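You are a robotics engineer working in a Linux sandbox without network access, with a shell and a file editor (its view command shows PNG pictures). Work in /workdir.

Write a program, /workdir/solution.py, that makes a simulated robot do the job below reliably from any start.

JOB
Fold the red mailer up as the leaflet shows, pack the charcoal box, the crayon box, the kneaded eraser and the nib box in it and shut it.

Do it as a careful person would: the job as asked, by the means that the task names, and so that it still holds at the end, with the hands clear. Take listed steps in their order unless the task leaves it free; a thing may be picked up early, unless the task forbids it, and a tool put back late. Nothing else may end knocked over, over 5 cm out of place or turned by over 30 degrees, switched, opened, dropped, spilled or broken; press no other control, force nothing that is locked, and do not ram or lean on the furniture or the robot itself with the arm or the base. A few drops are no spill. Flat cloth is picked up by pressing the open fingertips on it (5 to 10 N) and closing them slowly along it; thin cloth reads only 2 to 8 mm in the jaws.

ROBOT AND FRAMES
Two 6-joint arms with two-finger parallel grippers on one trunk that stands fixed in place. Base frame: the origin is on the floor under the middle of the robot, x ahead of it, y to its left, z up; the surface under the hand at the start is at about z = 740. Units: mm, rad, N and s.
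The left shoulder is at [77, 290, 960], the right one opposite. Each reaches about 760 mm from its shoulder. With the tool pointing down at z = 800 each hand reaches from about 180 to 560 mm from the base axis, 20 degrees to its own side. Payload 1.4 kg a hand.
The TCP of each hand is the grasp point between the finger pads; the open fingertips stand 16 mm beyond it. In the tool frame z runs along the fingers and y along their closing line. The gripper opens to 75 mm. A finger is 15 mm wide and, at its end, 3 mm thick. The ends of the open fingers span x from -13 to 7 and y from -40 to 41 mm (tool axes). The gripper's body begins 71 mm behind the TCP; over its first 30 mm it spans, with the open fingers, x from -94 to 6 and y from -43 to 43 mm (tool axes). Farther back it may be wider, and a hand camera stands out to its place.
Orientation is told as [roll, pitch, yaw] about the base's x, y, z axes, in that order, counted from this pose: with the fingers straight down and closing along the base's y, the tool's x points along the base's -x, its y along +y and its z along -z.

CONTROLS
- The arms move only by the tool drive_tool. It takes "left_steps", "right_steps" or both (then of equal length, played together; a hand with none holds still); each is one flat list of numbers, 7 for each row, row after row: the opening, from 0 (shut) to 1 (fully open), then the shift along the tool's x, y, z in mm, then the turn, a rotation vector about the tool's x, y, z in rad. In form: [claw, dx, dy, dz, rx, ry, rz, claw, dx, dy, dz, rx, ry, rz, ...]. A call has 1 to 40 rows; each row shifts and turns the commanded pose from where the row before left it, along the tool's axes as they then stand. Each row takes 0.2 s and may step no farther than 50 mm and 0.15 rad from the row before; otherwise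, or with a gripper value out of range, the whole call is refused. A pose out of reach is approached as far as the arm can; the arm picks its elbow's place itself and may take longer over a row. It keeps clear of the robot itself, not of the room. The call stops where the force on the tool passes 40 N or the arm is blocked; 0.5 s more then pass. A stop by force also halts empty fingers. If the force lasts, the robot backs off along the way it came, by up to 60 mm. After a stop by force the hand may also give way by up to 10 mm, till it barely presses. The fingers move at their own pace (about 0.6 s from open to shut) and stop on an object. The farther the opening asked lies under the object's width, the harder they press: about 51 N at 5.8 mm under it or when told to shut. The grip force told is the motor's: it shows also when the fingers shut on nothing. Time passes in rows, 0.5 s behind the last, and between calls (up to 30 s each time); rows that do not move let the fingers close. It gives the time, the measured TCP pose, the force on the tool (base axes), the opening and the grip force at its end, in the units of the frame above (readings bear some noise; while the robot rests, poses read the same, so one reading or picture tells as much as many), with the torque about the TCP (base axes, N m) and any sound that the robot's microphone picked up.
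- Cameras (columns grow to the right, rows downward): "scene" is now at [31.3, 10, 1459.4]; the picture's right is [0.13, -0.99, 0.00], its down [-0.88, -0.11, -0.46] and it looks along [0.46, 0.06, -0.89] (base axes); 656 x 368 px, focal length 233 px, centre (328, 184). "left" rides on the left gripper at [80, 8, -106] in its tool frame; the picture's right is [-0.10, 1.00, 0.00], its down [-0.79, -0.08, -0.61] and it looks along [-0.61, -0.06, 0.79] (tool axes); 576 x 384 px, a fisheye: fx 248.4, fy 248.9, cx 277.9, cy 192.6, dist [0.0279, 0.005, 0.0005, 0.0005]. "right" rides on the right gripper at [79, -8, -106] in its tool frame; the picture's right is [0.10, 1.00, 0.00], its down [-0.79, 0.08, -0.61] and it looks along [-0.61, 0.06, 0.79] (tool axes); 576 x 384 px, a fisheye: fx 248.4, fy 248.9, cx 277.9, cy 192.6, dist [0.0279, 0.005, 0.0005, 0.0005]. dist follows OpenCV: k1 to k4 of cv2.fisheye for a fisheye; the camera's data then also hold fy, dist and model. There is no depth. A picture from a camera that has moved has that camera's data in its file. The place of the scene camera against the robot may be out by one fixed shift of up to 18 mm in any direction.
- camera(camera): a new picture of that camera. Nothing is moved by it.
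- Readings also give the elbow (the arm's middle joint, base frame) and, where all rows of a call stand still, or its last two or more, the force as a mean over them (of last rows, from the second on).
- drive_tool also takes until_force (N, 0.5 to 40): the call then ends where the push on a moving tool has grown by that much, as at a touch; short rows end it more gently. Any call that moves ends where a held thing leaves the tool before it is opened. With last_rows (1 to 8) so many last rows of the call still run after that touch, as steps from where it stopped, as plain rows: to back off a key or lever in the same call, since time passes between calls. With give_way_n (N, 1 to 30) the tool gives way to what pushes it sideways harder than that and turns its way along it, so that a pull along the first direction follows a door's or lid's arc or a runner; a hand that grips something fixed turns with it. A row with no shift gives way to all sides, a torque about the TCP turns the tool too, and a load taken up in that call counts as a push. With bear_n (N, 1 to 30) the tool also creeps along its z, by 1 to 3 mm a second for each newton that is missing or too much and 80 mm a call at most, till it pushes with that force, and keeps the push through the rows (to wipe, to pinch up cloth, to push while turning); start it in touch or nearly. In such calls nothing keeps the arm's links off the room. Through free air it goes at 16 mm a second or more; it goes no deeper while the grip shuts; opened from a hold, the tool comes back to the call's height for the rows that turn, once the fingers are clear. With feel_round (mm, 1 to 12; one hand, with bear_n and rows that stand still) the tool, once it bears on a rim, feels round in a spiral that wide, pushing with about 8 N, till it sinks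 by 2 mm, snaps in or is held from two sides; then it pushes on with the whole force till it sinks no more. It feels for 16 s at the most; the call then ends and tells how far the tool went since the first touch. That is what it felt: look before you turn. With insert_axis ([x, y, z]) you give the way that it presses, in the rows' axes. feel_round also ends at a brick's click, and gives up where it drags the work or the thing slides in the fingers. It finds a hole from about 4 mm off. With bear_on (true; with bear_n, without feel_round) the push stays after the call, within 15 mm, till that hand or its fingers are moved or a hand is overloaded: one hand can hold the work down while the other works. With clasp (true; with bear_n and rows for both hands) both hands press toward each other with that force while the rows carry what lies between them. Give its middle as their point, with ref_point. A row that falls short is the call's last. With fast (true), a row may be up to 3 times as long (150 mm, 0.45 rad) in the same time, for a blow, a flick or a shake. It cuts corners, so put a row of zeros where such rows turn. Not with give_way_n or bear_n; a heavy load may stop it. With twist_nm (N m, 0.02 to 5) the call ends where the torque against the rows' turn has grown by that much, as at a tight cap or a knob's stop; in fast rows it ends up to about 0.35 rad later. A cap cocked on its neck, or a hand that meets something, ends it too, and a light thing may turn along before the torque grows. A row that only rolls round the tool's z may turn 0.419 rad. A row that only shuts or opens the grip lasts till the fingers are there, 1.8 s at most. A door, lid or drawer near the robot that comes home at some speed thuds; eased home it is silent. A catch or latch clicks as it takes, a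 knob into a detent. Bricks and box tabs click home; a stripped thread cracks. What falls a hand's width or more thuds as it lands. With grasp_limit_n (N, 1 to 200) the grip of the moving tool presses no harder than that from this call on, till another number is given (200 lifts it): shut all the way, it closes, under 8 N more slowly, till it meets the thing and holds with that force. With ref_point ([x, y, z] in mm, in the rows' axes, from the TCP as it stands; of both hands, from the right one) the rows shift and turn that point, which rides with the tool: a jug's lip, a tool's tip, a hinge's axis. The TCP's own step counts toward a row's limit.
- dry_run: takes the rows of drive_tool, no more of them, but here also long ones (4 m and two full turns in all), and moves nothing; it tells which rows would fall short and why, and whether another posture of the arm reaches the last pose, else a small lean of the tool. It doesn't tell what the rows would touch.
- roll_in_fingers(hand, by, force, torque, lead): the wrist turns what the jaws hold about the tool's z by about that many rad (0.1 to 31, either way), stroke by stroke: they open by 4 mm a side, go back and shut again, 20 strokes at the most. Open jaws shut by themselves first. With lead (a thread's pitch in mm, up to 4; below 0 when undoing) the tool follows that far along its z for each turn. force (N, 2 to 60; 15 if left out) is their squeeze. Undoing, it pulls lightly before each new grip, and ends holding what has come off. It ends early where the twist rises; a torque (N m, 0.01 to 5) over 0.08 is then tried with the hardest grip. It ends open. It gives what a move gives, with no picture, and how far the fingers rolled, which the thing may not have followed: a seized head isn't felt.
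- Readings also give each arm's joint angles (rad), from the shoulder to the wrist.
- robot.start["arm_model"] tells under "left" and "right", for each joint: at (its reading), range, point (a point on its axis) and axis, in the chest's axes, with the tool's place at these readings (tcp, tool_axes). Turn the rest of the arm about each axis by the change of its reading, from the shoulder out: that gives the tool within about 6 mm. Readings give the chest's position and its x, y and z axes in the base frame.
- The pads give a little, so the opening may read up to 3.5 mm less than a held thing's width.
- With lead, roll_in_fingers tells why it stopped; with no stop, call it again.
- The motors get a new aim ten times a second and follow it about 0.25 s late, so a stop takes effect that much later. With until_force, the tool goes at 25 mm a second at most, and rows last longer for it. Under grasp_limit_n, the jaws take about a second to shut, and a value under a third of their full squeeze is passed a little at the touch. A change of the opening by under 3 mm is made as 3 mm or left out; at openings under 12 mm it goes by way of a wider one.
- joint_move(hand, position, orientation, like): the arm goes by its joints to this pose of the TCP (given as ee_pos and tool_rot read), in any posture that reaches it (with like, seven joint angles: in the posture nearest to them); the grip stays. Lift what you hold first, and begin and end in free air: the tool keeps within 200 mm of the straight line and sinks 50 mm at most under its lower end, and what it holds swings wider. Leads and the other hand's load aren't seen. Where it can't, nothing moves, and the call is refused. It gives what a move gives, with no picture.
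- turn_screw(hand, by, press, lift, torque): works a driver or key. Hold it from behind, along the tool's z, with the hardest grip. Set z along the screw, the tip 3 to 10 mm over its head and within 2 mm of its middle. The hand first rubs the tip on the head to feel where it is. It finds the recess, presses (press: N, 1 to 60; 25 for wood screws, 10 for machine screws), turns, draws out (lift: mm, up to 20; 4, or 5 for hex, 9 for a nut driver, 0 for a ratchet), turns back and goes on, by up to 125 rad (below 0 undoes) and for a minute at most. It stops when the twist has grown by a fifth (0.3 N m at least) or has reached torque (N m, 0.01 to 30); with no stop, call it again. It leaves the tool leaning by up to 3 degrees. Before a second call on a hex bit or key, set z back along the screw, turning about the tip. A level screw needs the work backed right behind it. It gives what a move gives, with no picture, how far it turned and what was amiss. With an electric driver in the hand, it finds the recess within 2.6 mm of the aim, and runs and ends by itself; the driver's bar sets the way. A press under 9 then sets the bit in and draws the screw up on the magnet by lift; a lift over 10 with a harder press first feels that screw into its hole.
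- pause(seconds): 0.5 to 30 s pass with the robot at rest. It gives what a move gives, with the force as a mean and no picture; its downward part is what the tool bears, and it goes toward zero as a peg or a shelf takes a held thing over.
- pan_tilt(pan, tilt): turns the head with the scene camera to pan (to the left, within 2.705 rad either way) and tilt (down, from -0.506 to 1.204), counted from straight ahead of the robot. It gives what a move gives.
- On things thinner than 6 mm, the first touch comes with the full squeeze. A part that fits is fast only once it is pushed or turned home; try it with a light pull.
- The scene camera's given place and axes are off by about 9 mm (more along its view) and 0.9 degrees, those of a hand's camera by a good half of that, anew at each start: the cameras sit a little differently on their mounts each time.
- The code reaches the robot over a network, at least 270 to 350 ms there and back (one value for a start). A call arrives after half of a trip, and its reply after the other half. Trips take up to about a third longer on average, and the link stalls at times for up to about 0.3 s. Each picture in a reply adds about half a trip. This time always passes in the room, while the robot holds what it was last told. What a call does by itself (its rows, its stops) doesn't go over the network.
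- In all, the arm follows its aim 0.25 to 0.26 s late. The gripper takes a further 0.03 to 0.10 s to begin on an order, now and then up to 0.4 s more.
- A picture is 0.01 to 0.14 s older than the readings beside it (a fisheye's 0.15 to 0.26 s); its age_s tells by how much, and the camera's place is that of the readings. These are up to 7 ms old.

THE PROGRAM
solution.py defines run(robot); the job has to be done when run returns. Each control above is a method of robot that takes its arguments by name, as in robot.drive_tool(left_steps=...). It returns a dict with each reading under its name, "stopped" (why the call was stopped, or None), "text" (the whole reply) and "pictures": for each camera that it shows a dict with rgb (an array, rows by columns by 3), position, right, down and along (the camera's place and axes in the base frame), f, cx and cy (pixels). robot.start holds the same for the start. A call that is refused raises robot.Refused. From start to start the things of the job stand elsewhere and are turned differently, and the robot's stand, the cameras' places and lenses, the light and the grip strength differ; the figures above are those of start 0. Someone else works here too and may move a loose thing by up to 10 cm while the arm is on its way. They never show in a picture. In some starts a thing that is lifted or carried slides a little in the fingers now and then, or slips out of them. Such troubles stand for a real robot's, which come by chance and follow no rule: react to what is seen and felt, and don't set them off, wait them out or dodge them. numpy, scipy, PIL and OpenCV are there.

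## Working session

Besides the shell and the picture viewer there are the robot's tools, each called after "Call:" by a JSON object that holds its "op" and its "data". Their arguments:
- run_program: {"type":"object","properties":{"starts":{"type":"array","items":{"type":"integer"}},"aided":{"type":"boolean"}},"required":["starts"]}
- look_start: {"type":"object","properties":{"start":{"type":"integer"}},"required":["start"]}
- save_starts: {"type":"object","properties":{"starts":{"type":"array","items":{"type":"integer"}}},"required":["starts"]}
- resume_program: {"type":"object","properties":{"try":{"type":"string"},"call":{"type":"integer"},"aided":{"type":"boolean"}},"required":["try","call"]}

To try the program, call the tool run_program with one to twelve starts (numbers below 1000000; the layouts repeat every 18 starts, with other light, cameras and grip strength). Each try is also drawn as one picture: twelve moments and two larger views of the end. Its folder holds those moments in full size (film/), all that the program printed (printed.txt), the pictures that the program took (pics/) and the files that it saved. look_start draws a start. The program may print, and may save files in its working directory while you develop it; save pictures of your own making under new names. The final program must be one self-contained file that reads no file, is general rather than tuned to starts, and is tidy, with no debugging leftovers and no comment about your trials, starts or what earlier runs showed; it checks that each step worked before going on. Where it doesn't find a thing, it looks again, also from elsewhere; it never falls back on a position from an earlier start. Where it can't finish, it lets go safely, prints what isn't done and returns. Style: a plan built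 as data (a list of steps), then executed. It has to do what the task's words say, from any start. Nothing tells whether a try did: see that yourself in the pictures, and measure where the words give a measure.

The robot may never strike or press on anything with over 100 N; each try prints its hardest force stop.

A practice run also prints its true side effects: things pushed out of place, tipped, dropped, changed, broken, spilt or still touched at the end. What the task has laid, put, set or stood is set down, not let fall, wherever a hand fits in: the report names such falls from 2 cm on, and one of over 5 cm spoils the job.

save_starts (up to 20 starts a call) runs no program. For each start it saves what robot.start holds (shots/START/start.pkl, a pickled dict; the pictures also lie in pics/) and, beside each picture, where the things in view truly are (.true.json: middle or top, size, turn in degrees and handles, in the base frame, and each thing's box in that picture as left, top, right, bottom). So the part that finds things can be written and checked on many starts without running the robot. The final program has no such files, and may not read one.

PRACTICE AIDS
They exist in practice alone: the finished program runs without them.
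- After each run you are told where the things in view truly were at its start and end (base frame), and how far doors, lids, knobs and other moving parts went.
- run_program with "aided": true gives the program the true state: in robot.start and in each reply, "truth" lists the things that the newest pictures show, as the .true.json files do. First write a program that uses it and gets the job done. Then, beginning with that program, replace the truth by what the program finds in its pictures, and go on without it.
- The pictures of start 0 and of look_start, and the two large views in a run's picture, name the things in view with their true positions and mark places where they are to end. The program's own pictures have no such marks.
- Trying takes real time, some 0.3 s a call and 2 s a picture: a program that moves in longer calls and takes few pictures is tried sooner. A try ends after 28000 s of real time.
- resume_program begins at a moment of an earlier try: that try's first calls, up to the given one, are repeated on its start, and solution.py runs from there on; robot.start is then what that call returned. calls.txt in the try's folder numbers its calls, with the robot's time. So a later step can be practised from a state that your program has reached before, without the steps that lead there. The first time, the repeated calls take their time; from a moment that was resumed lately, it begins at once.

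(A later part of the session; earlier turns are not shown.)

```bash
cd /workdir && cat src/arm.py src/flap.py src/survey.py
```

```text
TIP = np.array([0.0, 0.0, 16.0])
LAG = np.array([4.8, 6.0, 9.0, 6.8, 7.3, 6.2]) * 1e-3
LAG_BY_LOAD = np.array([0.0, 0.85, 0.0, 2.0, 4.0, 0.0]) * 1e-3


class Trouble(Exception):
    """A step could not be done."""


class Way:
    """A waypoint: the tool's turn, where a point of it is, the jaws' opening and the force put on things there."""

    def __init__(self, R, at, opening, force=(0, 0, 0), point=TIP, torque=(0, 0, 0)):
        self.R, self.opening = R, float(opening)
        self.at, self.force, self.point, self.torque = [np.array(v, float) for v in (at, force, point, torque)]
        self.pose = pose(R, self.at - R @ self.point)

    def but(self, shift=0.0, **changes):
        kept = dict(R=self.R, at=self.at + shift, opening=self.opening, force=self.force, point=self.point,
                    torque=self.torque)
        return Way(**{**kept, **changes})

    def free(self, shift=0.0, **changes):
        return self.but(shift, **{'force': (0, 0, 0), 'torque': (0, 0, 0), **changes})

    def carried(self, T):
        R = T[:3, :3]
        return Way(R @ self.R, apply(T, self.at), self.opening, R @ self.force, self.point, R @ self.torque)

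    def about(self, point):
        lever = self.R @ (self.point - point)
        return self.but(-lever, point=point, torque=self.torque + np.cross(lever, self.force))

    def toward(self, other, t):
        start = self.about(other.point)
        at, force, torque = [(1 - t) * getattr(start, k) + t * getattr(other, k) for k in ('at', 'force', 'torque')]
        return Way(self.R @ turn(t * rotvec(self.R.T @ other.R)), at, other.opening, force, other.point, torque)

    def rows_to(self, other, speed):
        start = self.about(other.point)
        return 1 + int(max(np.linalg.norm(other.at - start.at) / speed,
                           np.linalg.norm(rotvec(self.R.T @ other.R)) / min(0.11, 0.04 + speed / 200),
                           np.linalg.norm((other.force - self.force) * [1, 1, 0.4]) / 1.3,
                           abs(other.opening - self.opening) / 20))


class Arm:
    """Turns true tool poses into rows for the motors, allowing for the arm's flaws and its joints' friction."""

    def __init__(self, hand, reply):
        self.hand = hand
        self.flaws = FLAW_MEAN.copy()
        self.heading = np.zeros(6)
        self.read(reply)
        self.rest(self.reading, 75.0)
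        self.mount = inv(self.reading) @ camera_pose(reply['pictures'][hand])

    def read(self, reply):
        self.reading = read_pose(reply, self.hand)
        self.q = joints(self.hand, self.reading)[0]
        self.width = reply[self.hand + '_grip_width']

    def rest(self, command, opening):
        """Starts afresh from where the hand has come to rest."""
        self.command, self.aim = command, self.q
        self.goal = self.here(opening)

    def trail(self):
        return joints(self.hand, self.command)[0] - self.q

    def load(self):
        return gravity(self.hand, self.q) - STIFFNESS * self.trail()

    def now(self):
        return true_pose(self.hand, self.flaws, self.q, self.load())

    def here(self, opening, point=TIP):
        T = self.now()
        return Way(T[:3, :3], apply(T, point), opening, point=point)

    def felt(self, point=TIP):
        """The force that a point of the tool puts on what it touches, from how far the joints trail."""
        J = jacobian(self.hand, self.q)
        J = (J[:3] + np.cross(J[3:].T, self.reading[:3, :3] @ point).T) / 1e3
        friction = LAG + LAG_BY_LOAD * np.abs(self.load())
        return np.linalg.lstsq((J / (STIFFNESS * friction)).T, self.trail() / friction - 0.8 * self.heading,
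                               rcond=None)[0]

    def solve(self, way):
        """Motor angles that truly give this waypoint, their room to the limits, and the lead the command needs."""
        wrench = np.r_[way.force, way.about(np.zeros(3)).torque] / 1e3
        q, room = joints(self.hand, way.pose)
        for _ in range(3):
            push, weight = jacobian(self.hand, q).T @ wrench, gravity(self.hand, q)
            lead = push / STIFFNESS + self.heading * (LAG + LAG_BY_LOAD * np.abs(weight - push))
            truly = true_pose(self.hand, self.flaws, q, weight - STIFFNESS * lead)
            q, room = joints(self.hand, way.pose @ inv(truly) @ forward(self.hand, q))
        return q, room, lead

    def row(self, way):
        self.heading = np.clip(self.heading + (self.solve(way)[0] - self.aim) / 0.003, -1, 1)
        self.aim, _, lead = self.solve(way)
        command = forward(self.hand, self.aim + lead)
        step = inv(self.command) @ command
        shift, spin = step[:3, 3], rotvec(step[:3, :3])
        share = 1 / max(1.0, np.linalg.norm(shift) / 49.0, np.linalg.norm(spin) / 0.148)
        self.command, self.goal = self.command @ pose(turn(share * spin), share * shift), way
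        return [min(1.0, max(0.0, way.opening / 75.0)), *(share * shift), *(share * spin)]


class Rig:
    """Both arms, driven together along waypoints."""

    def __init__(self, robot):
        self.robot = robot
        self.arms = {hand: Arm(hand, robot.start) for hand in HANDS}
        self.heard, self.views = '', []

    def read(self, reply):
        """Takes in the reply to a move, which outdates the last views."""
        self.heard, self.views = self.heard + reply['text'], []
        for arm in self.arms.values():
            arm.read(reply)
        return reply

    def move(self, paths, speed=25.0, frame=np.eye(4), **options):
        """Takes each hand through its waypoints, the n-th ones together; speed is in mm a row."""
        last, rows = {hand: self.arms[hand].goal for hand in paths}, []
        for k in range(max(map(len, paths.values()))):
            ahead = {hand: path[min(k, len(path) - 1)].carried(frame) for hand, path in paths.items()}
            n = max(last[hand].rows_to(ahead[hand], speed) for hand in paths)
            rows += [{hand: last[hand].toward(ahead[hand], (i + 1) / n) for hand in paths} for i in range(n)]
            last = ahead
        for hand in paths:
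            if min(self.arms[hand].solve(row[hand])[1] for row in rows) < -0.01:
                raise Trouble('the %s hand cannot reach far enough' % hand)
        while rows:
            rows = rows[self.play(rows[:40], options):]

    def play(self, rows, options):
        """Sends rows to the robot and tells how many of them it ran."""
        steps, commands = {hand + '_steps': [] for hand in rows[0]}, []
        for row in rows:
            for hand, way in row.items():
                steps[hand + '_steps'] += map(float, self.arms[hand].row(way))
            commands.append({hand: arm.command for hand, arm in self.arms.items()})
        reply = self.read(self.robot.drive_tool(**steps, **options))
        why, short = reply['stopped'] or '', re.search(r'out of reach.*?row (\d+)', reply['text'])
        if not (why or short):
            return len(rows)
        pressing = {hand: [arm.goal] for hand, arm in self.arms.items() if hand not in rows[0] and arm.goal.force.any()}
        for hand, arm in self.arms.items():
            arm.rest(arm.reading if why else commands[int(short.group(1)) - 1][hand], arm.goal.opening)
        row = re.search(r'row (\d+)', why)
        if 'left the tool' not in why:
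            raise Trouble('a move was cut short: ' + (why or 'out of reach'))
        if pressing:
            self.move(pressing)
        return max(1, int(row.group(1))) if row else len(rows)

    def settle(self, hand):
        """Sends a hand that is in free air outright to the pose that its rows should have added up to."""
        command = self.arms[hand].command
        with suppress(self.robot.Refused):
            self.read(self.robot.joint_move(hand=hand, position=command[:3, 3].tolist(),
                                            orientation=Rot.from_matrix(command[:3, :3] @ DOWN).as_euler('xyz').tolist()))
CORNER = TIP + 6.0 * EX
MIDDLE = np.array([0.0, 35.0, 0.0])
PINCH_ANGLE, SLIDE_ANGLE = 42.0, 70.0


def swung(a, b, degrees):
    return np.cos(np.radians(degrees)) * np.asarray(a) + np.sin(np.radians(degrees)) * np.asarray(b)


def tool(back, camera, lean=0.0):
    """Tool axes with the wrist toward back, then leaned toward the side that the camera is on."""
    z = -swung(back, camera, lean)
    y = unit(np.cross(z, camera))
    return np.column_stack([np.cross(y, z), y, z])


def fingertip(R, toward, opening, outside=0.0):
    """The tool point at the corner of the finger that lies toward a direction."""
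    return CORNER + (opening / 2 + outside) * np.sign(R[:, 1] @ toward) * EY


def ease(hand, T):
    """How well an arm holds a pose: the room in its joints, and between its wrist and the stand's plate."""
    q, room = joints(hand, T)
    _, axes, at = chain(hand, q)
    balls = np.array([at[3], (at[2] + at[3]) / 2, at[4] + 60 * SIDE[hand] * axes[4], at[4],
                      *apply(T, [(85, 0, -120), (-70, 0, -85)])])
    gap = np.hypot(np.maximum(balls[:, 0] - 150, 0), np.maximum(balls[:, 2] - 895, 0))
    return min(room, (gap - [52, 46, 46, 36, 27, 46]).min() / 100)


def placed(x, y, degrees):
    """The box's pose with the blank's middle at x, y, turned from where the lid points straight ahead."""
    return on_table(x, y, np.radians(degrees - 90)) @ pose(None, -MIDDLE)


def slide(start, end, haste=2.5):
    """Poses of the box on its way from one to another, turning about the blank's middle."""
    a, b = apply(start, MIDDLE), apply(end, MIDDLE)
    spin = rotvec(end[:3, :3] @ start[:3, :3].T)
    count = 1 + int(max(np.linalg.norm(spin) / 0.13, np.linalg.norm(b - a) / 30))
    return [pose(turn(t * spin) @ start[:3, :3], a + min(1.0, haste * t) * (b - a)) @ pose(None, -MIDDLE)
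            for t in np.linspace(0, 1, count + 1)[1:]]


class Grip:
    """A way for one hand to take a flap whose crease lies on the table."""

    def __init__(self, hand, name, hinge, length, camera, lean):
        self.hand, self.name, self.length, self.lean = hand, name, length, lean
        self.hinge, self.axis = np.array([*hinge, CARD / 2]), PANELS[name][2]
        self.out, self.camera = np.cross(EZ, self.axis), camera * self.axis

    def along(self, angle):
        return swung(self.out, EZ, angle)

    def tool(self, angle):
        return tool(self.along(angle), self.camera, self.lean)

    def way(self, angle, depth, opening=0.0, press=0.0, torque=0.0):
        lever = (self.length - depth) * self.along(angle)
        return Way(self.tool(angle), self.hinge + lever, opening, -press * EZ, CORNER,
                   torque * self.axis + press * np.cross(lever, EZ))

    def ease(self, box, angles, depth=15.0):
        return min(ease(self.hand, box @ self.way(angle, depth).pose) for angle in angles)

    def ways_to_take(self):
        edge = self.hinge + self.length * self.out
        return [Way(self.tool(PINCH_ANGLE), edge + 15 * self.out, 0), self.way(PINCH_ANGLE, 15)]

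    def ways_to_slide(self):
        return [self.way(SLIDE_ANGLE, 20), self.way(SLIDE_ANGLE - 8, -35)]

    def prying(self, angle, opening, press=0.0, torque=0.0, push=0.0):
        """The jaws span the flap, with one finger on the card just beyond its crease."""
        return Way(self.tool(angle), self.hinge - 11 * self.out + EZ, opening, -press * EZ - push * self.out,
                   fingertip(self.tool(90), -self.out, self.length + 11), torque * self.axis)

    def ways_to_pry(self):
        return [self.prying(86, 0, 22, -300, 7), self.prying(127, 0, 22, 160, 7), self.prying(127, 0),
                self.prying(86, 0).but(55 * EZ), Way(self.tool(90), self.hinge + 55 * self.out, 0)]


SPOTS = {'front': ([(-40, -51.6), (40, -51.6)], 52.1), 'tuck': ([(-35, 203.8), (0, 203.8), (35, 203.8)], 45.6),
         **{name + tag: ([(s * x, y)], length) for tag, s in ((' L', -1), (' R', 1))
            for name, x, y, length in (('front ear', 94.8, -73, 46.7), ('wing', 86.9, 164, 43.1))}}


@cache
def grips(name, hands=HANDS):
    hinges, length = SPOTS[name]
    return [Grip(hand, name, hinge + 4 * camera * PANELS[name][2][:2], length, camera, lean)
            for hand in hands for hinge in hinges for camera in (-1, 1) for lean in (0, 18, 32)]
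SCENE_SPREAD = np.array([0.012, 0.012, 0.012, 12.0, 12.0, 14.0])


def find_leaflet(view):
    """How far ahead the foot of the white leaflet stands, or None."""
    grid = table_grid(SURVEY_XS, SURVEY_YS[np.abs(SURVEY_YS) < 370], 0)
    clear = view.at(view.clear, grid) > 0.99
    grey = view.at(view.rgb, grid).min(2)
    white = (clear & (grey > 1.55 * np.median(grey[clear]))).astype(np.uint8)
    count, _, boxes, _ = cv2.connectedComponentsWithStats(cv2.morphologyEx(white, cv2.MORPH_OPEN, disc(1)))
    return min((SURVEY_XS[top] for _, top, wide, _, _ in boxes[1:] if wide > 35 and SURVEY_XS[top] > 500), default=None)


def find_edge(view):
    """How far ahead the table's top begins, behind its dark front face."""
    xs, lines = np.arange(185.0, 420.0, 3.0), []
    for skew in np.linspace(-0.04, 0.04, 9):
        grid = table_grid(xs, SURVEY_YS, 0)
        grid[..., 0] += skew * grid[..., 1]
        hidden = view.at(view.clear * (1 - cv2.dilate(view.red, disc(4))), grid) < 0.99
        rise = gaussian_filter1d(np.log(view.at(view.rgb, grid).mean(2) + 10), 1.0, axis=0, order=1)
        lines.append(np.ma.median(np.ma.array(rise, mask=hidden), axis=1).filled(0))
    return xs[np.maximum(np.max(lines, 0), 0.05).argmax()]


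def fit_flat(view, box, windows):
    """The flat blank's pose in a camera's axes and the weights of that measurement, or None."""
    (points, ways), seen = FLAT_EDGES, inv(view.camera) @ box
    for window in windows:
        pixels, normals = edge_normals(view.picture, apply(seen, points), ways @ seen[:3, :3].T)
        found, good = view.red_ends(pixels, normals, window)
        if good.sum() < 60:
            return None

        def miss(x):
            at = project(with_lens(view.picture, x[6:]), apply(twist(x) @ seen, points[good]))
            return ((at - found[good]) * normals[good]).sum(1)
        for _ in range(4):
            r, J = slopes(miss, np.zeros(9), [1e-5] * 3 + [1e-3] * 6)
            w = 1 / (1 + (r * 8 / window) ** 2)
            H = (J.T * w) @ J
            seen = twist(-np.linalg.solve(H[:6, :6] + 1e-3 * np.eye(6), (J.T * w)[:6] @ r)) @ seen
    if (np.abs(r) < 1.0).sum() < max(60, 0.7 * good.sum()):
        return None
    spread = np.linalg.inv(H + 1e-6 * np.eye(9)) * 0.3 ** 2 + np.diag([1.1e-3] * 3 + [0.3] * 3 + [0.01] * 3) ** 2
    return seen, np.linalg.cholesky(np.linalg.inv(spread)).T


def calibrate(sightings, box):
    """Fits the arms' and cameras' flaws, and the blank's place, to sightings of the flat blank."""
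    n = len(FLAW_MEAN)
    mean = np.r_[FLAW_MEAN, FLAW_MEAN, np.zeros(6), place_of(box)]
    spread = np.r_[FLAW_SPREAD, FLAW_SPREAD, SCENE_SPREAD, 40, 40, 0.1]
    spans = {'left': np.arange(n), 'right': np.arange(n, 2 * n), 'scene': np.arange(2 * n, 2 * n + 6)}
    x = mean.copy()
    for tolerance in (1e9, 1e9, 200, 60, 60):
        H, g, misses = np.diag(spread ** -2.0), (x - mean) / spread ** 2, []
        for shot, seen, weights in sightings:
            def miss(y):
                off = inv(shot.camera(y)) @ on_table(*y[-3:]) @ inv(seen)
                return weights @ np.r_[rotvec(off[:3, :3]), off[:3, 3], y[30:33] if shot.name in HANDS else (0, 0, 0)]
            at = np.r_[spans[shot.name], -3, -2, -1]
            r, J = slopes(miss, x[at], spread[at] * 1e-2)
            H[np.ix_(at, at)] += J.T @ J / (1 + r @ r / tolerance)
            g[at] += J.T @ r / (1 + r @ r / tolerance)
            misses.append(np.linalg.norm(r))
        x = x - np.linalg.solve(H, g)
    return {name: x[at] for name, at in spans.items()}, on_table(*x[-3:]), np.array(misses)


def viewpoints(job, hand, count):
    """Poses over the table from which pictures of the blank tell most about where the fingertips truly go."""
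    chance, edges = np.random.default_rng(0), apply(job.box, FLAT_EDGES[0])
    options, wanted, known = [], 0.0, np.eye(30)
    for _ in range(900):
        at = chance.uniform((280, -90, 55), (min(600, job.far - 90), 300, 130)) * (1, SIDE[hand], 1) + TABLE * EZ
        heading, tilt, lean = chance.uniform((0, -45, -25), (360, 45, 45))
        camera = swung(EX, EY, heading)
        way = Way(tool(swung(EZ, np.cross(EZ, camera), tilt), camera, lean), at, 0)
        if ease(hand, way.pose) < 0.25:
            continue
        body, q = np.vstack(arm_parts(hand, way.pose, 0)), joints(hand, way.pose)[0]
        if body[:, 2].min() < TABLE + 48 or body[:, 0].max() > job.far - 25 or (body[:, 1] * SIDE[hand]).min() < -230:
            continue
        load = gravity(hand, q)

        def moved(y):
            T = true_pose(hand, FLAW_MEAN[:30] + y * FLAW_SPREAD[:30], q, load)
            off = inv(way.pose) @ T @ twist(y[24:] * FLAW_SPREAD[24:30])
            return np.r_[apply(T, TIP), cv2.Rodrigues(off[:3, :3])[0].ravel() / 0.002, off[:3, 3] / 0.5]
        J = slopes(moved, np.zeros(30), np.full(30, 0.01))[1]
        wanted = wanted + J[:3].T @ J[:3]
        u, v = project(job.robot.start['pictures'][hand], apply(inv(way.pose @ job.arms[hand].mount), edges)).T
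        if ((np.abs(u - 278) < 235) & (v > 15) & (v < 150 + 1.3 * np.abs(u - 278)) & (v < 340)).mean() > 0.55:
            options.append((J[3:].T @ J[3:], q, way))
    chosen = []
    for _ in range(min(count, len(options))):
        chosen.append(options.pop(np.argmin([np.trace(np.linalg.solve(known + o[0], wanted)) for o in options])))
        known = known + chosen[-1][0]
    q = job.arms[hand].q
    while chosen:
        _, q, way = chosen.pop(np.argmin([np.abs(o[1] - q).sum() for o in chosen]))
        yield way


def survey(job):
    """Finds the blank and the leaflet, with the hands out of the head's view."""
    job.stand_aside()
    for pan, tilt in ((0.0, 1.05), (0.15, 1.15), (-0.15, 0.9)):
        job.robot.pan_tilt(pan=pan, tilt=tilt)
        shot = job.shot('scene')
        view = shot.view(job.flaws)
        (job.box, match), job.far = find_mailer(view, on_table(400, 0, 0), job.angles, range(0, 360, 4)), find_leaflet(view)
        if match > 0.55 and job.far is not None:
            return shot
    raise Trouble('the flat mailer and its leaflet are not to be seen')


def measure_arms(job):
    """Uses the flat blank as a target to learn where the hands and cameras truly are."""
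    shots = [survey(job)]
    for hand in HANDS:
        for way in viewpoints(job, hand, 13):
            job.travel({hand: [way] * 3}, 75, np.eye(4))
            shots.append(job.shot(hand))
        job.stand_aside(hand)
    shots.append(job.shot('scene'))
    for rough in (True, False):
        plain, sightings = {name: np.r_[flaws[:30], 0 * flaws[30:]] for name, flaws in job.flaws.items()}, []
        for shot in shots:
            view = shot.view(plain)
            fit = fit_flat(view, find_mailer(view, job.box, job.angles, range(-12, 13, 3))[0] if rough else job.box,
                           (12, 6, 3, 3) if shot.name in HANDS else (4, 3, 3))
            sightings += [(shot, *fit)] if fit else []
        job.flaws, job.box, misses = calibrate(sightings, job.box)
    job.tell(len(sightings), misses.round(1), place_of(job.box), job.far)
    good = [shot.name for (shot, _, _), miss in zip(sightings, misses) if miss < 10]
    if min(map(good.count, HANDS)) < 9 or good.count('scene') < 2:
        raise Trouble('the blank was not seen well, or did not lie still')
    for hand, arm in job.arms.items():
        arm.flaws = job.flaws[hand]
        arm.goal = arm.here(arm.goal.opening)
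    job.measured, job.views = True, [shots[-1].view(job.flaws)]
    job.near = find_edge(job.views[0])
    job.tell('near', job.near)
```

```bash
cd /workdir && cat src/walls.py src/sides.py
```

```text
LIFTED = 9.0


def pry(job, grip):
    """Tips a flat flap up by its edge while the other finger bears on the card beyond its crease."""
    hand, way, wide, shut = grip.hand, grip.prying, grip.length + 22, grip.length - 3
    job.misses[pry, grip] += 1
    job.travel({hand: [way(86.5, wide).but(50 * EZ), way(86.5, wide).but(10 * EZ)]}, 50)
    job.go(hand, way(86.5, wide).but(-3 * EZ), way(86.5, wide, 22, -300), speed=3)
    job.go(hand, *[way(86.5, shut, 22, -300, 7)] * 2, grasp_limit_n=19)
    job.note('closed', hand)
    job.go(hand, *[way(angle, shut, 22, min(160, 12 * (angle - 90)), 7)
                   for angle in (*range(88, 112, 2), 120, 127)], speed=3)
    job.note('pry', hand)
    job.bent(grip.name, 42)
    last = job.goal(hand).but(opening=70)
    job.go(hand, last, last.free(), last.free(10 * EZ), last.free(60 * EZ, R=grip.tool(100)), speed=10,
           grasp_limit_n=200)


def take(job, grip):
    """Slips one finger under a flap that stands a little off the table and pinches it; tells how deep."""
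    hand, R = grip.hand, grip.tool(PINCH_ANGLE)
    edge = grip.hinge + grip.length * grip.along(job.angles[grip.name])
    depth = min(24.0, (edge[2] - 4.5) / grip.along(PINCH_ANGLE)[2] + 2)

    def way(shift, opening):
        return Way(R, edge + (depth - 2) * R[:, 2] + shift, opening, point=fingertip(R, grip.out, opening))
    above = [way(22 * grip.out + 50 * EZ, 22), way(22 * grip.out + 8 * EZ, 22)]
    under = [way(22 * grip.out, 22), way(-3 * grip.out, 22), *[way(-3 * grip.out + EZ, 9)] * 3, *[way(3 * EZ, 0)] * 3]
    job.misses[take, grip] += 1
    job.travel({hand: above}, 50)
    job.go(hand, *under, *[grip.way(PINCH_ANGLE, depth)] * 2, speed=4)
    job.note('taken', hand, 'scene')
    if not pinched(job, hand):
        raise Trouble('the flap was missed')
    return depth


def drawback(job, grip):
    """What speaks against a grip: the hand's lean, and how often it has failed."""
    return grip.lean / 300 + 0.1 * (job.misses[take, grip] + job.misses[pry, grip] * (job.angles[grip.name] < LIFTED))


def carries(job, poses):
    """The cheapest way to slide the flat blank through poses, flap by flap: its merit, first grip and first stretch."""
    best = [(0.0, None)] * (len(poses) - 1) + [(100.0, None)]
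    for i, name in product(range(len(poses) - 2, -1, -1), SPOTS):
        lifted = job.angles[name] >= LIFTED
        for grip in grips(name):
            least = min(0.4, job.room(grip.hand, grip.ways_to_take() + grip.ways_to_pry() * (not lifted), poses[i]))
            for j in range(i + 1, len(poses)):
                least = least > 0.03 and min(least, job.room(grip.hand, grip.ways_to_slide(), poses[j]))
                if least < 0.03:
                    break
                cost = (1 if lifted or name in ('front', 'tuck') else 2) + (0.25 / least) ** 2 + 4 * drawback(job, grip)
                best[i] = max(best[i], (best[j][0] - cost, (grip, poses[i + 1:j + 1])), key=lambda plan: plan[0])
    return best[0]


def best_carry(job):
    goal = job.sideways()
    nearer = pose(None, -50 * EX) @ goal
    routes = slide(job.box, goal), slide(job.box, goal, 1.0), slide(job.box, nearer) + slide(nearer, goal)
    return easiest(carries(job, [job.box] + route) for route in routes)


def slide_round(job):
    """Lifts a flap of the flat blank, or, with that done, slides the blank by it as far as is best."""
    grip, path = best_carry(job)
    if job.angles[grip.name] < LIFTED:
        pry(job, grip)
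    else:
        depth = take(job, grip)
        held = grip.way(SLIDE_ANGLE, depth, press=1, torque=100)
        job.move({grip.hand: [held.carried(box) for box in [job.box] + path]}, 14)
        job.box, job.misses[take, grip] = path[-1], 0
        job.note('slid', grip.hand, 'scene')
        job.bent(grip.name, SLIDE_ANGLE)
        let_go(job, grip, SLIDE_ANGLE - 8, depth, 52)
    job.look(grip.name)


def pinched(job, hand):
    return 1.0 < job.arms[hand].width < 5.0


def let_go(job, grip, angle, depth, opening=30.0):
    job.go(grip.hand, grip.way(angle, depth), *[grip.way(angle, depth, opening)] * 2, speed=8)
    job.go(grip.hand, grip.way(angle, -35, opening))


def pinch(job, grip, depth, height=90.0):
    """Takes a flap that stands clear of the table."""
    angle = job.angles[grip.name]
    job.travel({grip.hand: [grip.way(angle, -30, 32), grip.way(angle, -5, 32)]}, height)
    job.go(grip.hand, grip.way(angle, depth, 32), *[grip.way(angle, depth)] * 3, speed=7)


def best_grip(job, name, hand):
    return easiest((min(0.4, job.room(hand, g.ways_to_take() + g.ways_to_pry())) - drawback(job, g) - abs(g.hinge[0]) / 1000, g)
                   for g in grips(name, (hand,)))


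def lift_edge(job, name, hand):
    pry(job, best_grip(job, name, hand))


def hold_floor(job, y):
    """Presses the floor down with the right hand, which hops there if it is pressing elsewhere."""
    R = tool(swung(-EY, EZ, 43), -EX, 15)
    way, last = Way(R, (0, y, CARD), 14, -20 * EZ, fingertip(R, -EZ, 14, 2.5)), job.goal('right')
    if last.force.any():
        job.go('right', last.free(), last.free(8 * EZ), way.free(8 * EZ), speed=8)
    else:
        job.travel({'right': [way.free(70 * EZ), way.free(10 * EZ)]}, 90 + job.angles['floor'])
    job.go('right', way.free(-3 * EZ), way, speed=4)


def draw_back_up(job):
    """Draws the lid up by its flap, taut, so that it is the back wall's crease that gives."""
    def way(grip, angle, depth, share=0.0, opening=0.0):
        T = frames({'back': angle, 'lid': 5 * share})['lid'] @ pose(None, -CARD / 2 * EZ)
        tuck = np.interp(angle, (0, 20, 50, 100), (PINCH_ANGLE, 26, 16, -28)) - 5 * share
        return grip.way(tuck, depth, opening).carried(T).but(force=5 * share * swung(EY, EZ, angle + 22))
    grip = easiest((min(0.4, job.room('left', g.ways_to_take()), *[ease('left', job.box @ way(g, a, 15).pose) for a in (50, 96)])
                    - drawback(job, g) - abs(g.hinge[0]) / 1000, g) for g in grips('tuck', ('left',)))
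    hold_floor(job, 0)
    depth = take(job, grip)
    job.go('left', *[way(grip, angle, depth, min(1, angle / 20)) for angle in range(12, 97, 12)], speed=12)
    job.note('drawn', 'left', 'scene')
    if not pinched(job, 'left'):
        raise Trouble('the lid slipped out of the fingers')
    job.go('left', way(grip, 85, depth, 0.7), way(grip, 70, depth, 0.4), way(grip, 52, depth), speed=14)
    hold_floor(job, -33)
    job.go('left', *[way(grip, 52, depth, opening=40)] * 2, way(grip, 52, -30, opening=40), way(grip, 25, -40, opening=40),
           speed=14)
    job.angles.update(back=52, tuck=3)
    job.look('back', 'tuck')


def lid_point(angle, radius, x=0.0):
    """A point on the outer face of the back wall and lid while they stand in one plane."""
    return np.array([x, 51.6, CARD / 2]) + radius * swung(EY, EZ, angle) - CARD / 2 * swung(EY, EZ, angle + 90)


def raise_back(job):
    def way(angle, radius, slope, share=1.0):
        R = tool(swung(EY, EZ, slope), -EX, 15)
        return Way(R, lid_point(angle, radius), 0, share * 210 / radius * swung(EY, EZ, angle + 90),
                   fingertip(R, -EY, 0, 2.5))
    if job.angles['back'] < 25:
        draw_back_up(job)
    else:
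        hold_floor(job, -33)
    job.travel({'left': [way(8, 170, 42, 0)]}, 50)
    job.go('left', way(13, 80, 42, 0), way(20, 46, 42, 0), way(35, 41, 42, 0), speed=14)
    job.note('under', 'left', 'scene')
    job.go('left', way(55, 42, 42, 0), way(72, 44, 42, 0.3), way(90, 45, 46, 0.8), way(110, 47, 52, 1.2), speed=6)
    job.note('110', 'left', 'scene')
    job.go('left', way(126, 48, 56, 1.6), way(142, 48, 60, 2.2), way(160, 47, 64, 3.2), speed=6)
    job.robot.pause(seconds=12)
    job.note('164', 'left')
    job.bent('back', 146)
    job.go('left', way(145, 47, 60, 0.7), way(125, 47, 54, 0.3), way(100, 46, 50, 0), way(70, 45, 45, 0),
           way(35, 90, 45, 0), speed=10)
    job.let_up('right', 80 * swung(-EY, EZ, 50))


def raise_front(job):
    grip = best_grip(job, 'front', 'right')
    depth = take(job, grip)
    job.go(grip.hand, *[grip.way(angle, depth, press=2, torque=200) for angle in (60, 80, 97)], speed=6)
    job.robot.pause(seconds=4)
    job.note('97', grip.hand, grip.hand, 'scene')
    job.go(grip.hand, grip.way(76, depth), speed=6)
    job.bent('front', 100)
    let_go(job, grip, 52, depth)
HOLD_DEPTH, CARRY_ANGLE = 24.0, 72.0
WORKER, TAG = {-1: 'left', 1: 'right'}, {-1: ' L', 1: ' R'}


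def leaning(s, outward, frontward):
    """Tool axes with the camera toward the box's front, the wrist leaned toward side s and toward the front."""
    return tool(swung(EZ, s * EX, outward), -EY, frontward)


def carry(job, grip, path):
    """Pinches the front wall and slides the box along a path by it."""
    pinch(job, grip, HOLD_DEPTH)
    if not pinched(job, grip.hand):
        raise Trouble('the front wall was missed')
    way = grip.way(max(CARRY_ANGLE, job.angles['front']), HOLD_DEPTH).but(EZ)
    job.move({grip.hand: [way.carried(box) for box in [job.box] + path]}, 14)
    job.box = path[-1]


def turn_round(job):
    path = slide(job.box, job.facing(), 1.0)

    def reach(grip):
        return np.cumprod([grip.ease(box, [job.angles['front'], CARRY_ANGLE]) > 0.2 for box in [job.box] + path]).sum() - 1
    grip = easiest((reach(g) - g.lean / 100, g) for g in grips('front'))
    carry(job, grip, path[:reach(grip)])
    let_go(job, grip, job.angles['front'], HOLD_DEPTH)


def holding(s):
    return Grip(WORKER[-s], 'front', (-s * 60, -51.6), 52.1, s, 36)


def can_hold(job, s):
    return min(holding(s).ease(box, [job.angles['front'], CARRY_ANGLE], HOLD_DEPTH)
               for box in [job.box] + slide(job.box, job.facing(), 1.0)) > 0.08 and job.lies_at(job.facing(), 110, 30)


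def hold_front(job, s):
    """For work on side s, the other hand takes the front wall, sets the box straight and bears down on it."""
    grip = holding(s)
    if job.holder == grip.hand:
        return
    release_front(job)
    if not can_hold(job, s):
        turn_round(job)
        job.look()
    carry(job, grip, slide(job.box, job.facing(), 1.0))
    rest = job.angles['front']
    job.go(grip.hand, grip.way(max(CARRY_ANGLE, rest), HOLD_DEPTH, press=6),
           grip.way(np.clip(rest, 83, 90), HOLD_DEPTH, press=12, torque=100 * (rest < 80)), speed=6)
    job.holder, job.front_rest, job.angles['front'] = grip.hand, min(rest, 90), 88
    job.look('front')


def release_front(job):
    if job.holder:
        s = SIDE[job.holder]
        grip, job.holder, job.angles['front'] = holding(s), None, job.front_rest
        job.go(grip.hand, grip.way(job.front_rest, HOLD_DEPTH, press=4), speed=6)
        let_go(job, grip, job.front_rest, HOLD_DEPTH)
        job.go(grip.hand, job.goal(grip.hand).but([-s * 90, -20, 20]), speed=40)
        job.look('front')


def set_straight(job):
    if not job.lies_at(job.facing(), 15, 7):
        hold_front(job, 1)
    release_front(job)


def fold_ear(job, s, wall):
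    hand, name, back = WORKER[s], wall + ' ear' + TAG[s], wall == 'back'

    def way(angle, share=1.0, radius=31.0):
        t = back * np.interp(angle, (20, 100), (0, 1))
        T = frames({**job.angles, name: angle, 'back': (1 - t) * job.angles['back'] + t * 90})[name]
        return Way(tool(swung(EZ, -EY, 4 * back + 20 * t), -s * EX, -30),
                   apply(T, (s * (94.8 + radius), 75 if back else -75, -4)), 0,
                   share * (55 / radius * T[:3, 2] - 1.5 * t * EZ), CORNER)
    hold_front(job, s)
    start = way(job.angles[name] - 22, 0)
    job.travel({hand: [start.but([s * 25, 0, 45]), start]}, 70)
    most = 154 if back else 143
    job.go(hand, *[way(angle) for angle in np.linspace(job.angles[name] + 15, most, 8)], *[way(most)] * 16, speed=8)
    job.angles[name] = most
    job.note('ear', hand)
    job.angles[name] = 82
    job.go(hand, way(115, 0.5), way(90, 0.1), way(60, 0), way(60, 0).but([s * 25, 0, 45]), speed=10)


def side_way(s, outer, roll, radius, opening, outward, share=1.0):
    """The finger on the inner half of a side wall that is raised and rolled by these angles."""
    tag = TAG[s]
    T = frames({'outer' + tag: outer, 'top' + tag: roll / 2, 'inner' + tag: roll / 2})['inner' + tag]
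    at = apply(T, (s * (158.2 + radius), np.interp(roll, (60, 120), (-20, -10)), -CARD / 2))
    R = leaning(s, outward, np.interp(outer, (25, 70), (0, 38)))
    point = fingertip(R, -s * EX, opening, 2.5) if radius < 50 else fingertip(R, -s * EX, opening, 4.5) - 18 * EZ
    return Way(R, at, opening, share * 110 / radius * (T[:3, 2] + s * T[:3, 0] * (roll > 110)), point)


def get_under(job, s):
    """Tips the box to get a finger under a side wall that lies flat."""
    hand, holder = WORKER[s], WORKER[-s]
    under = side_way(s, 6, 7, 50, 0, 45, 0)
    job.travel({hand: [under.but([s * 32, 0, 50]), under.but([s * 32, 0, 8])]}, 70)
    held, crease = job.goal(holder), pose(None, -s * 98.2 * EX)
    tipped = held.free().carried(crease @ pose(turn(-s * 0.125 * EY)) @ inv(crease))
    job.move({hand: [under.but(s * 32 * EX)] * 3 + [under], holder: [held.free(), tipped]}, 5, job.box)
    job.move({hand: [side_way(s, 14, 14, 50, 0, 45, 0.3)], holder: [held.free(), held]}, 5, job.box)
    job.go(hand, side_way(s, 30, 20, 50, 0, 45, 0.5), speed=9)


def raise_side(job, s):
    """Folds a side wall up and its inner half over, from flat or from where it has sprung back to."""
    hand, outer, top = WORKER[s], job.angles['outer' + TAG[s]], job.angles['top' + TAG[s]]

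    def outside(x, outward, opening, push=0.0):
        R = leaning(s, outward, 38 - outward / 3)
        return Way(R, (s * x, -12, 35), opening, -s * push * EX, fingertip(R, s * EX, opening))
    if outer > 25 and top > 40:
        job.travel({hand: [outside(190, 45, 62).but(30 * EZ), outside(190, 45, 62)]}, 70)
        job.go(hand, outside(110, 45, 62), *[outside(99, *k, 4) for k in ((45, 62), (20, 46), (0, 41))], speed=6)
    else:
        if outer > 25:
            start = side_way(s, outer - 15, 0, 34, 0, 45, 0)
            job.travel({hand: [start.but([s * 45, 0, 30]), start.but(s * 45 * EX), start]}, 70)
        else:
            get_under(job, s)
        job.go(hand, *[side_way(s, *k) for k in ((47, 22, 34, 0, 35, 0.4), (66, 22, 35, 0, 15, 0.4), (88, 24, 36, 10, 0, 0.5))],
               speed=9)
        job.go(hand, *[side_way(s, 90, roll, 37, opening, 0) for roll, opening in ((60, 45), (95, 54), (125, 50))], speed=5)
    job.angles['outer' + TAG[s]] = 90
    job.note('up', hand, hand, 'scene')


def roll_in(job, s):
    """Rolls the inner wall over the ears and squeezes it, low down, till its tab drops into the slot."""
    hand, tag = WORKER[s], TAG[s]
    job.go(hand, side_way(s, 90, 150, 37, min(38, job.goal(hand).opening - 9), 0), side_way(s, 90, 168, 37, 26, 0), speed=5)
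    job.angles.update({'top' + tag: 78, 'inner' + tag: 102, 'front': 90, 'back': 87})
    job.note('168', hand)

    def astride(z, opening, press=0.0):
        return Way(leaning(s, 0, 38), (s * 94.7, -13, z), opening, -press * EZ, CORNER)
    job.go(hand, *[astride(14, 16, -2).but(-3 * s * EX)] * 2, *[astride(14, 0, -2)] * 3, speed=3)
    for opening in (8.5, 9.2, 7.8):
        job.go(hand, *[astride(15, 15)] * 2, *[astride(31, 15)] * 2, *[astride(29, opening)] * 4,
               astride(27, opening, 12), *[astride(21, opening, 17)] * 3, astride(19, opening), speed=4)
        job.note('stroke', hand)
        if 'click' in job.heard:
            break
    job.go(hand, *[astride(19, 32)] * 3, astride(72, 32).but(-5 * EY), astride(80, 32).but([s * 60, -20, 0]),
           speed=14)
    job.note('off', hand)


def press_home(job, s):
    hand = WORKER[s]

    def way(z, press=0.0):
        return Way(leaning(s, 0, 34), (s * 92, -16, z), 0, -press * EZ, CORNER)
    job.go(hand, *[way(72)] * 3, way(62), way(53), *[way(54, 23)] * 2, speed=4)
    job.note('pressed', hand)
    job.go(hand, way(56), way(68), way(75).but([s * 60, -20, 0]))
    job.angles.update({'top' + TAG[s]: 90, 'inner' + TAG[s]: 90})


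def square_back(job, s):
    """Nudges the back wall upright from behind, so that its ears lie low enough for the side wall to roll over."""
    def way(x, y):
        return Way(tool(EZ, s * EX, 50), (s * x, y, 95), 0, point=CORNER)
    behind = apply(frames(job.angles)['lid'], (0, 145, 0))[1] + 32
    job.travel({WORKER[s]: [way(170, -20), way(170, behind), way(113, behind)]}, 95)
    job.go(WORKER[s], way(113, 40), way(113, 40), speed=6)
    job.note('square', WORKER[s], 'scene', WORKER[s])
    job.angles['back'] = 88
    job.go(WORKER[s], way(115, 88), way(170, 90), way(170, -20))


def fold_side(job, s):
    hold_front(job, s)
    job.go(WORKER[-s], holding(s).way(90, HOLD_DEPTH, press=12, torque=100))
    if job.angles['back'] < 87 and not job.clicked:
        square_back(job, s)
        job.look('back')
    raise_side(job, s)
    job.heard = ''
    roll_in(job, s)
    if 'click' in job.heard:
        press_home(job, s)
    job.look('outer' + TAG[s], 'top' + TAG[s])
    if 'click' in job.heard and job.angles['outer' + TAG[s]] > 78:
        job.clicked.add(s)
        job.angles.update({name + TAG[s]: 90.0 for name in ('outer', 'top', 'inner', 'front ear', 'back ear')})
        job.front_rest = 88
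```

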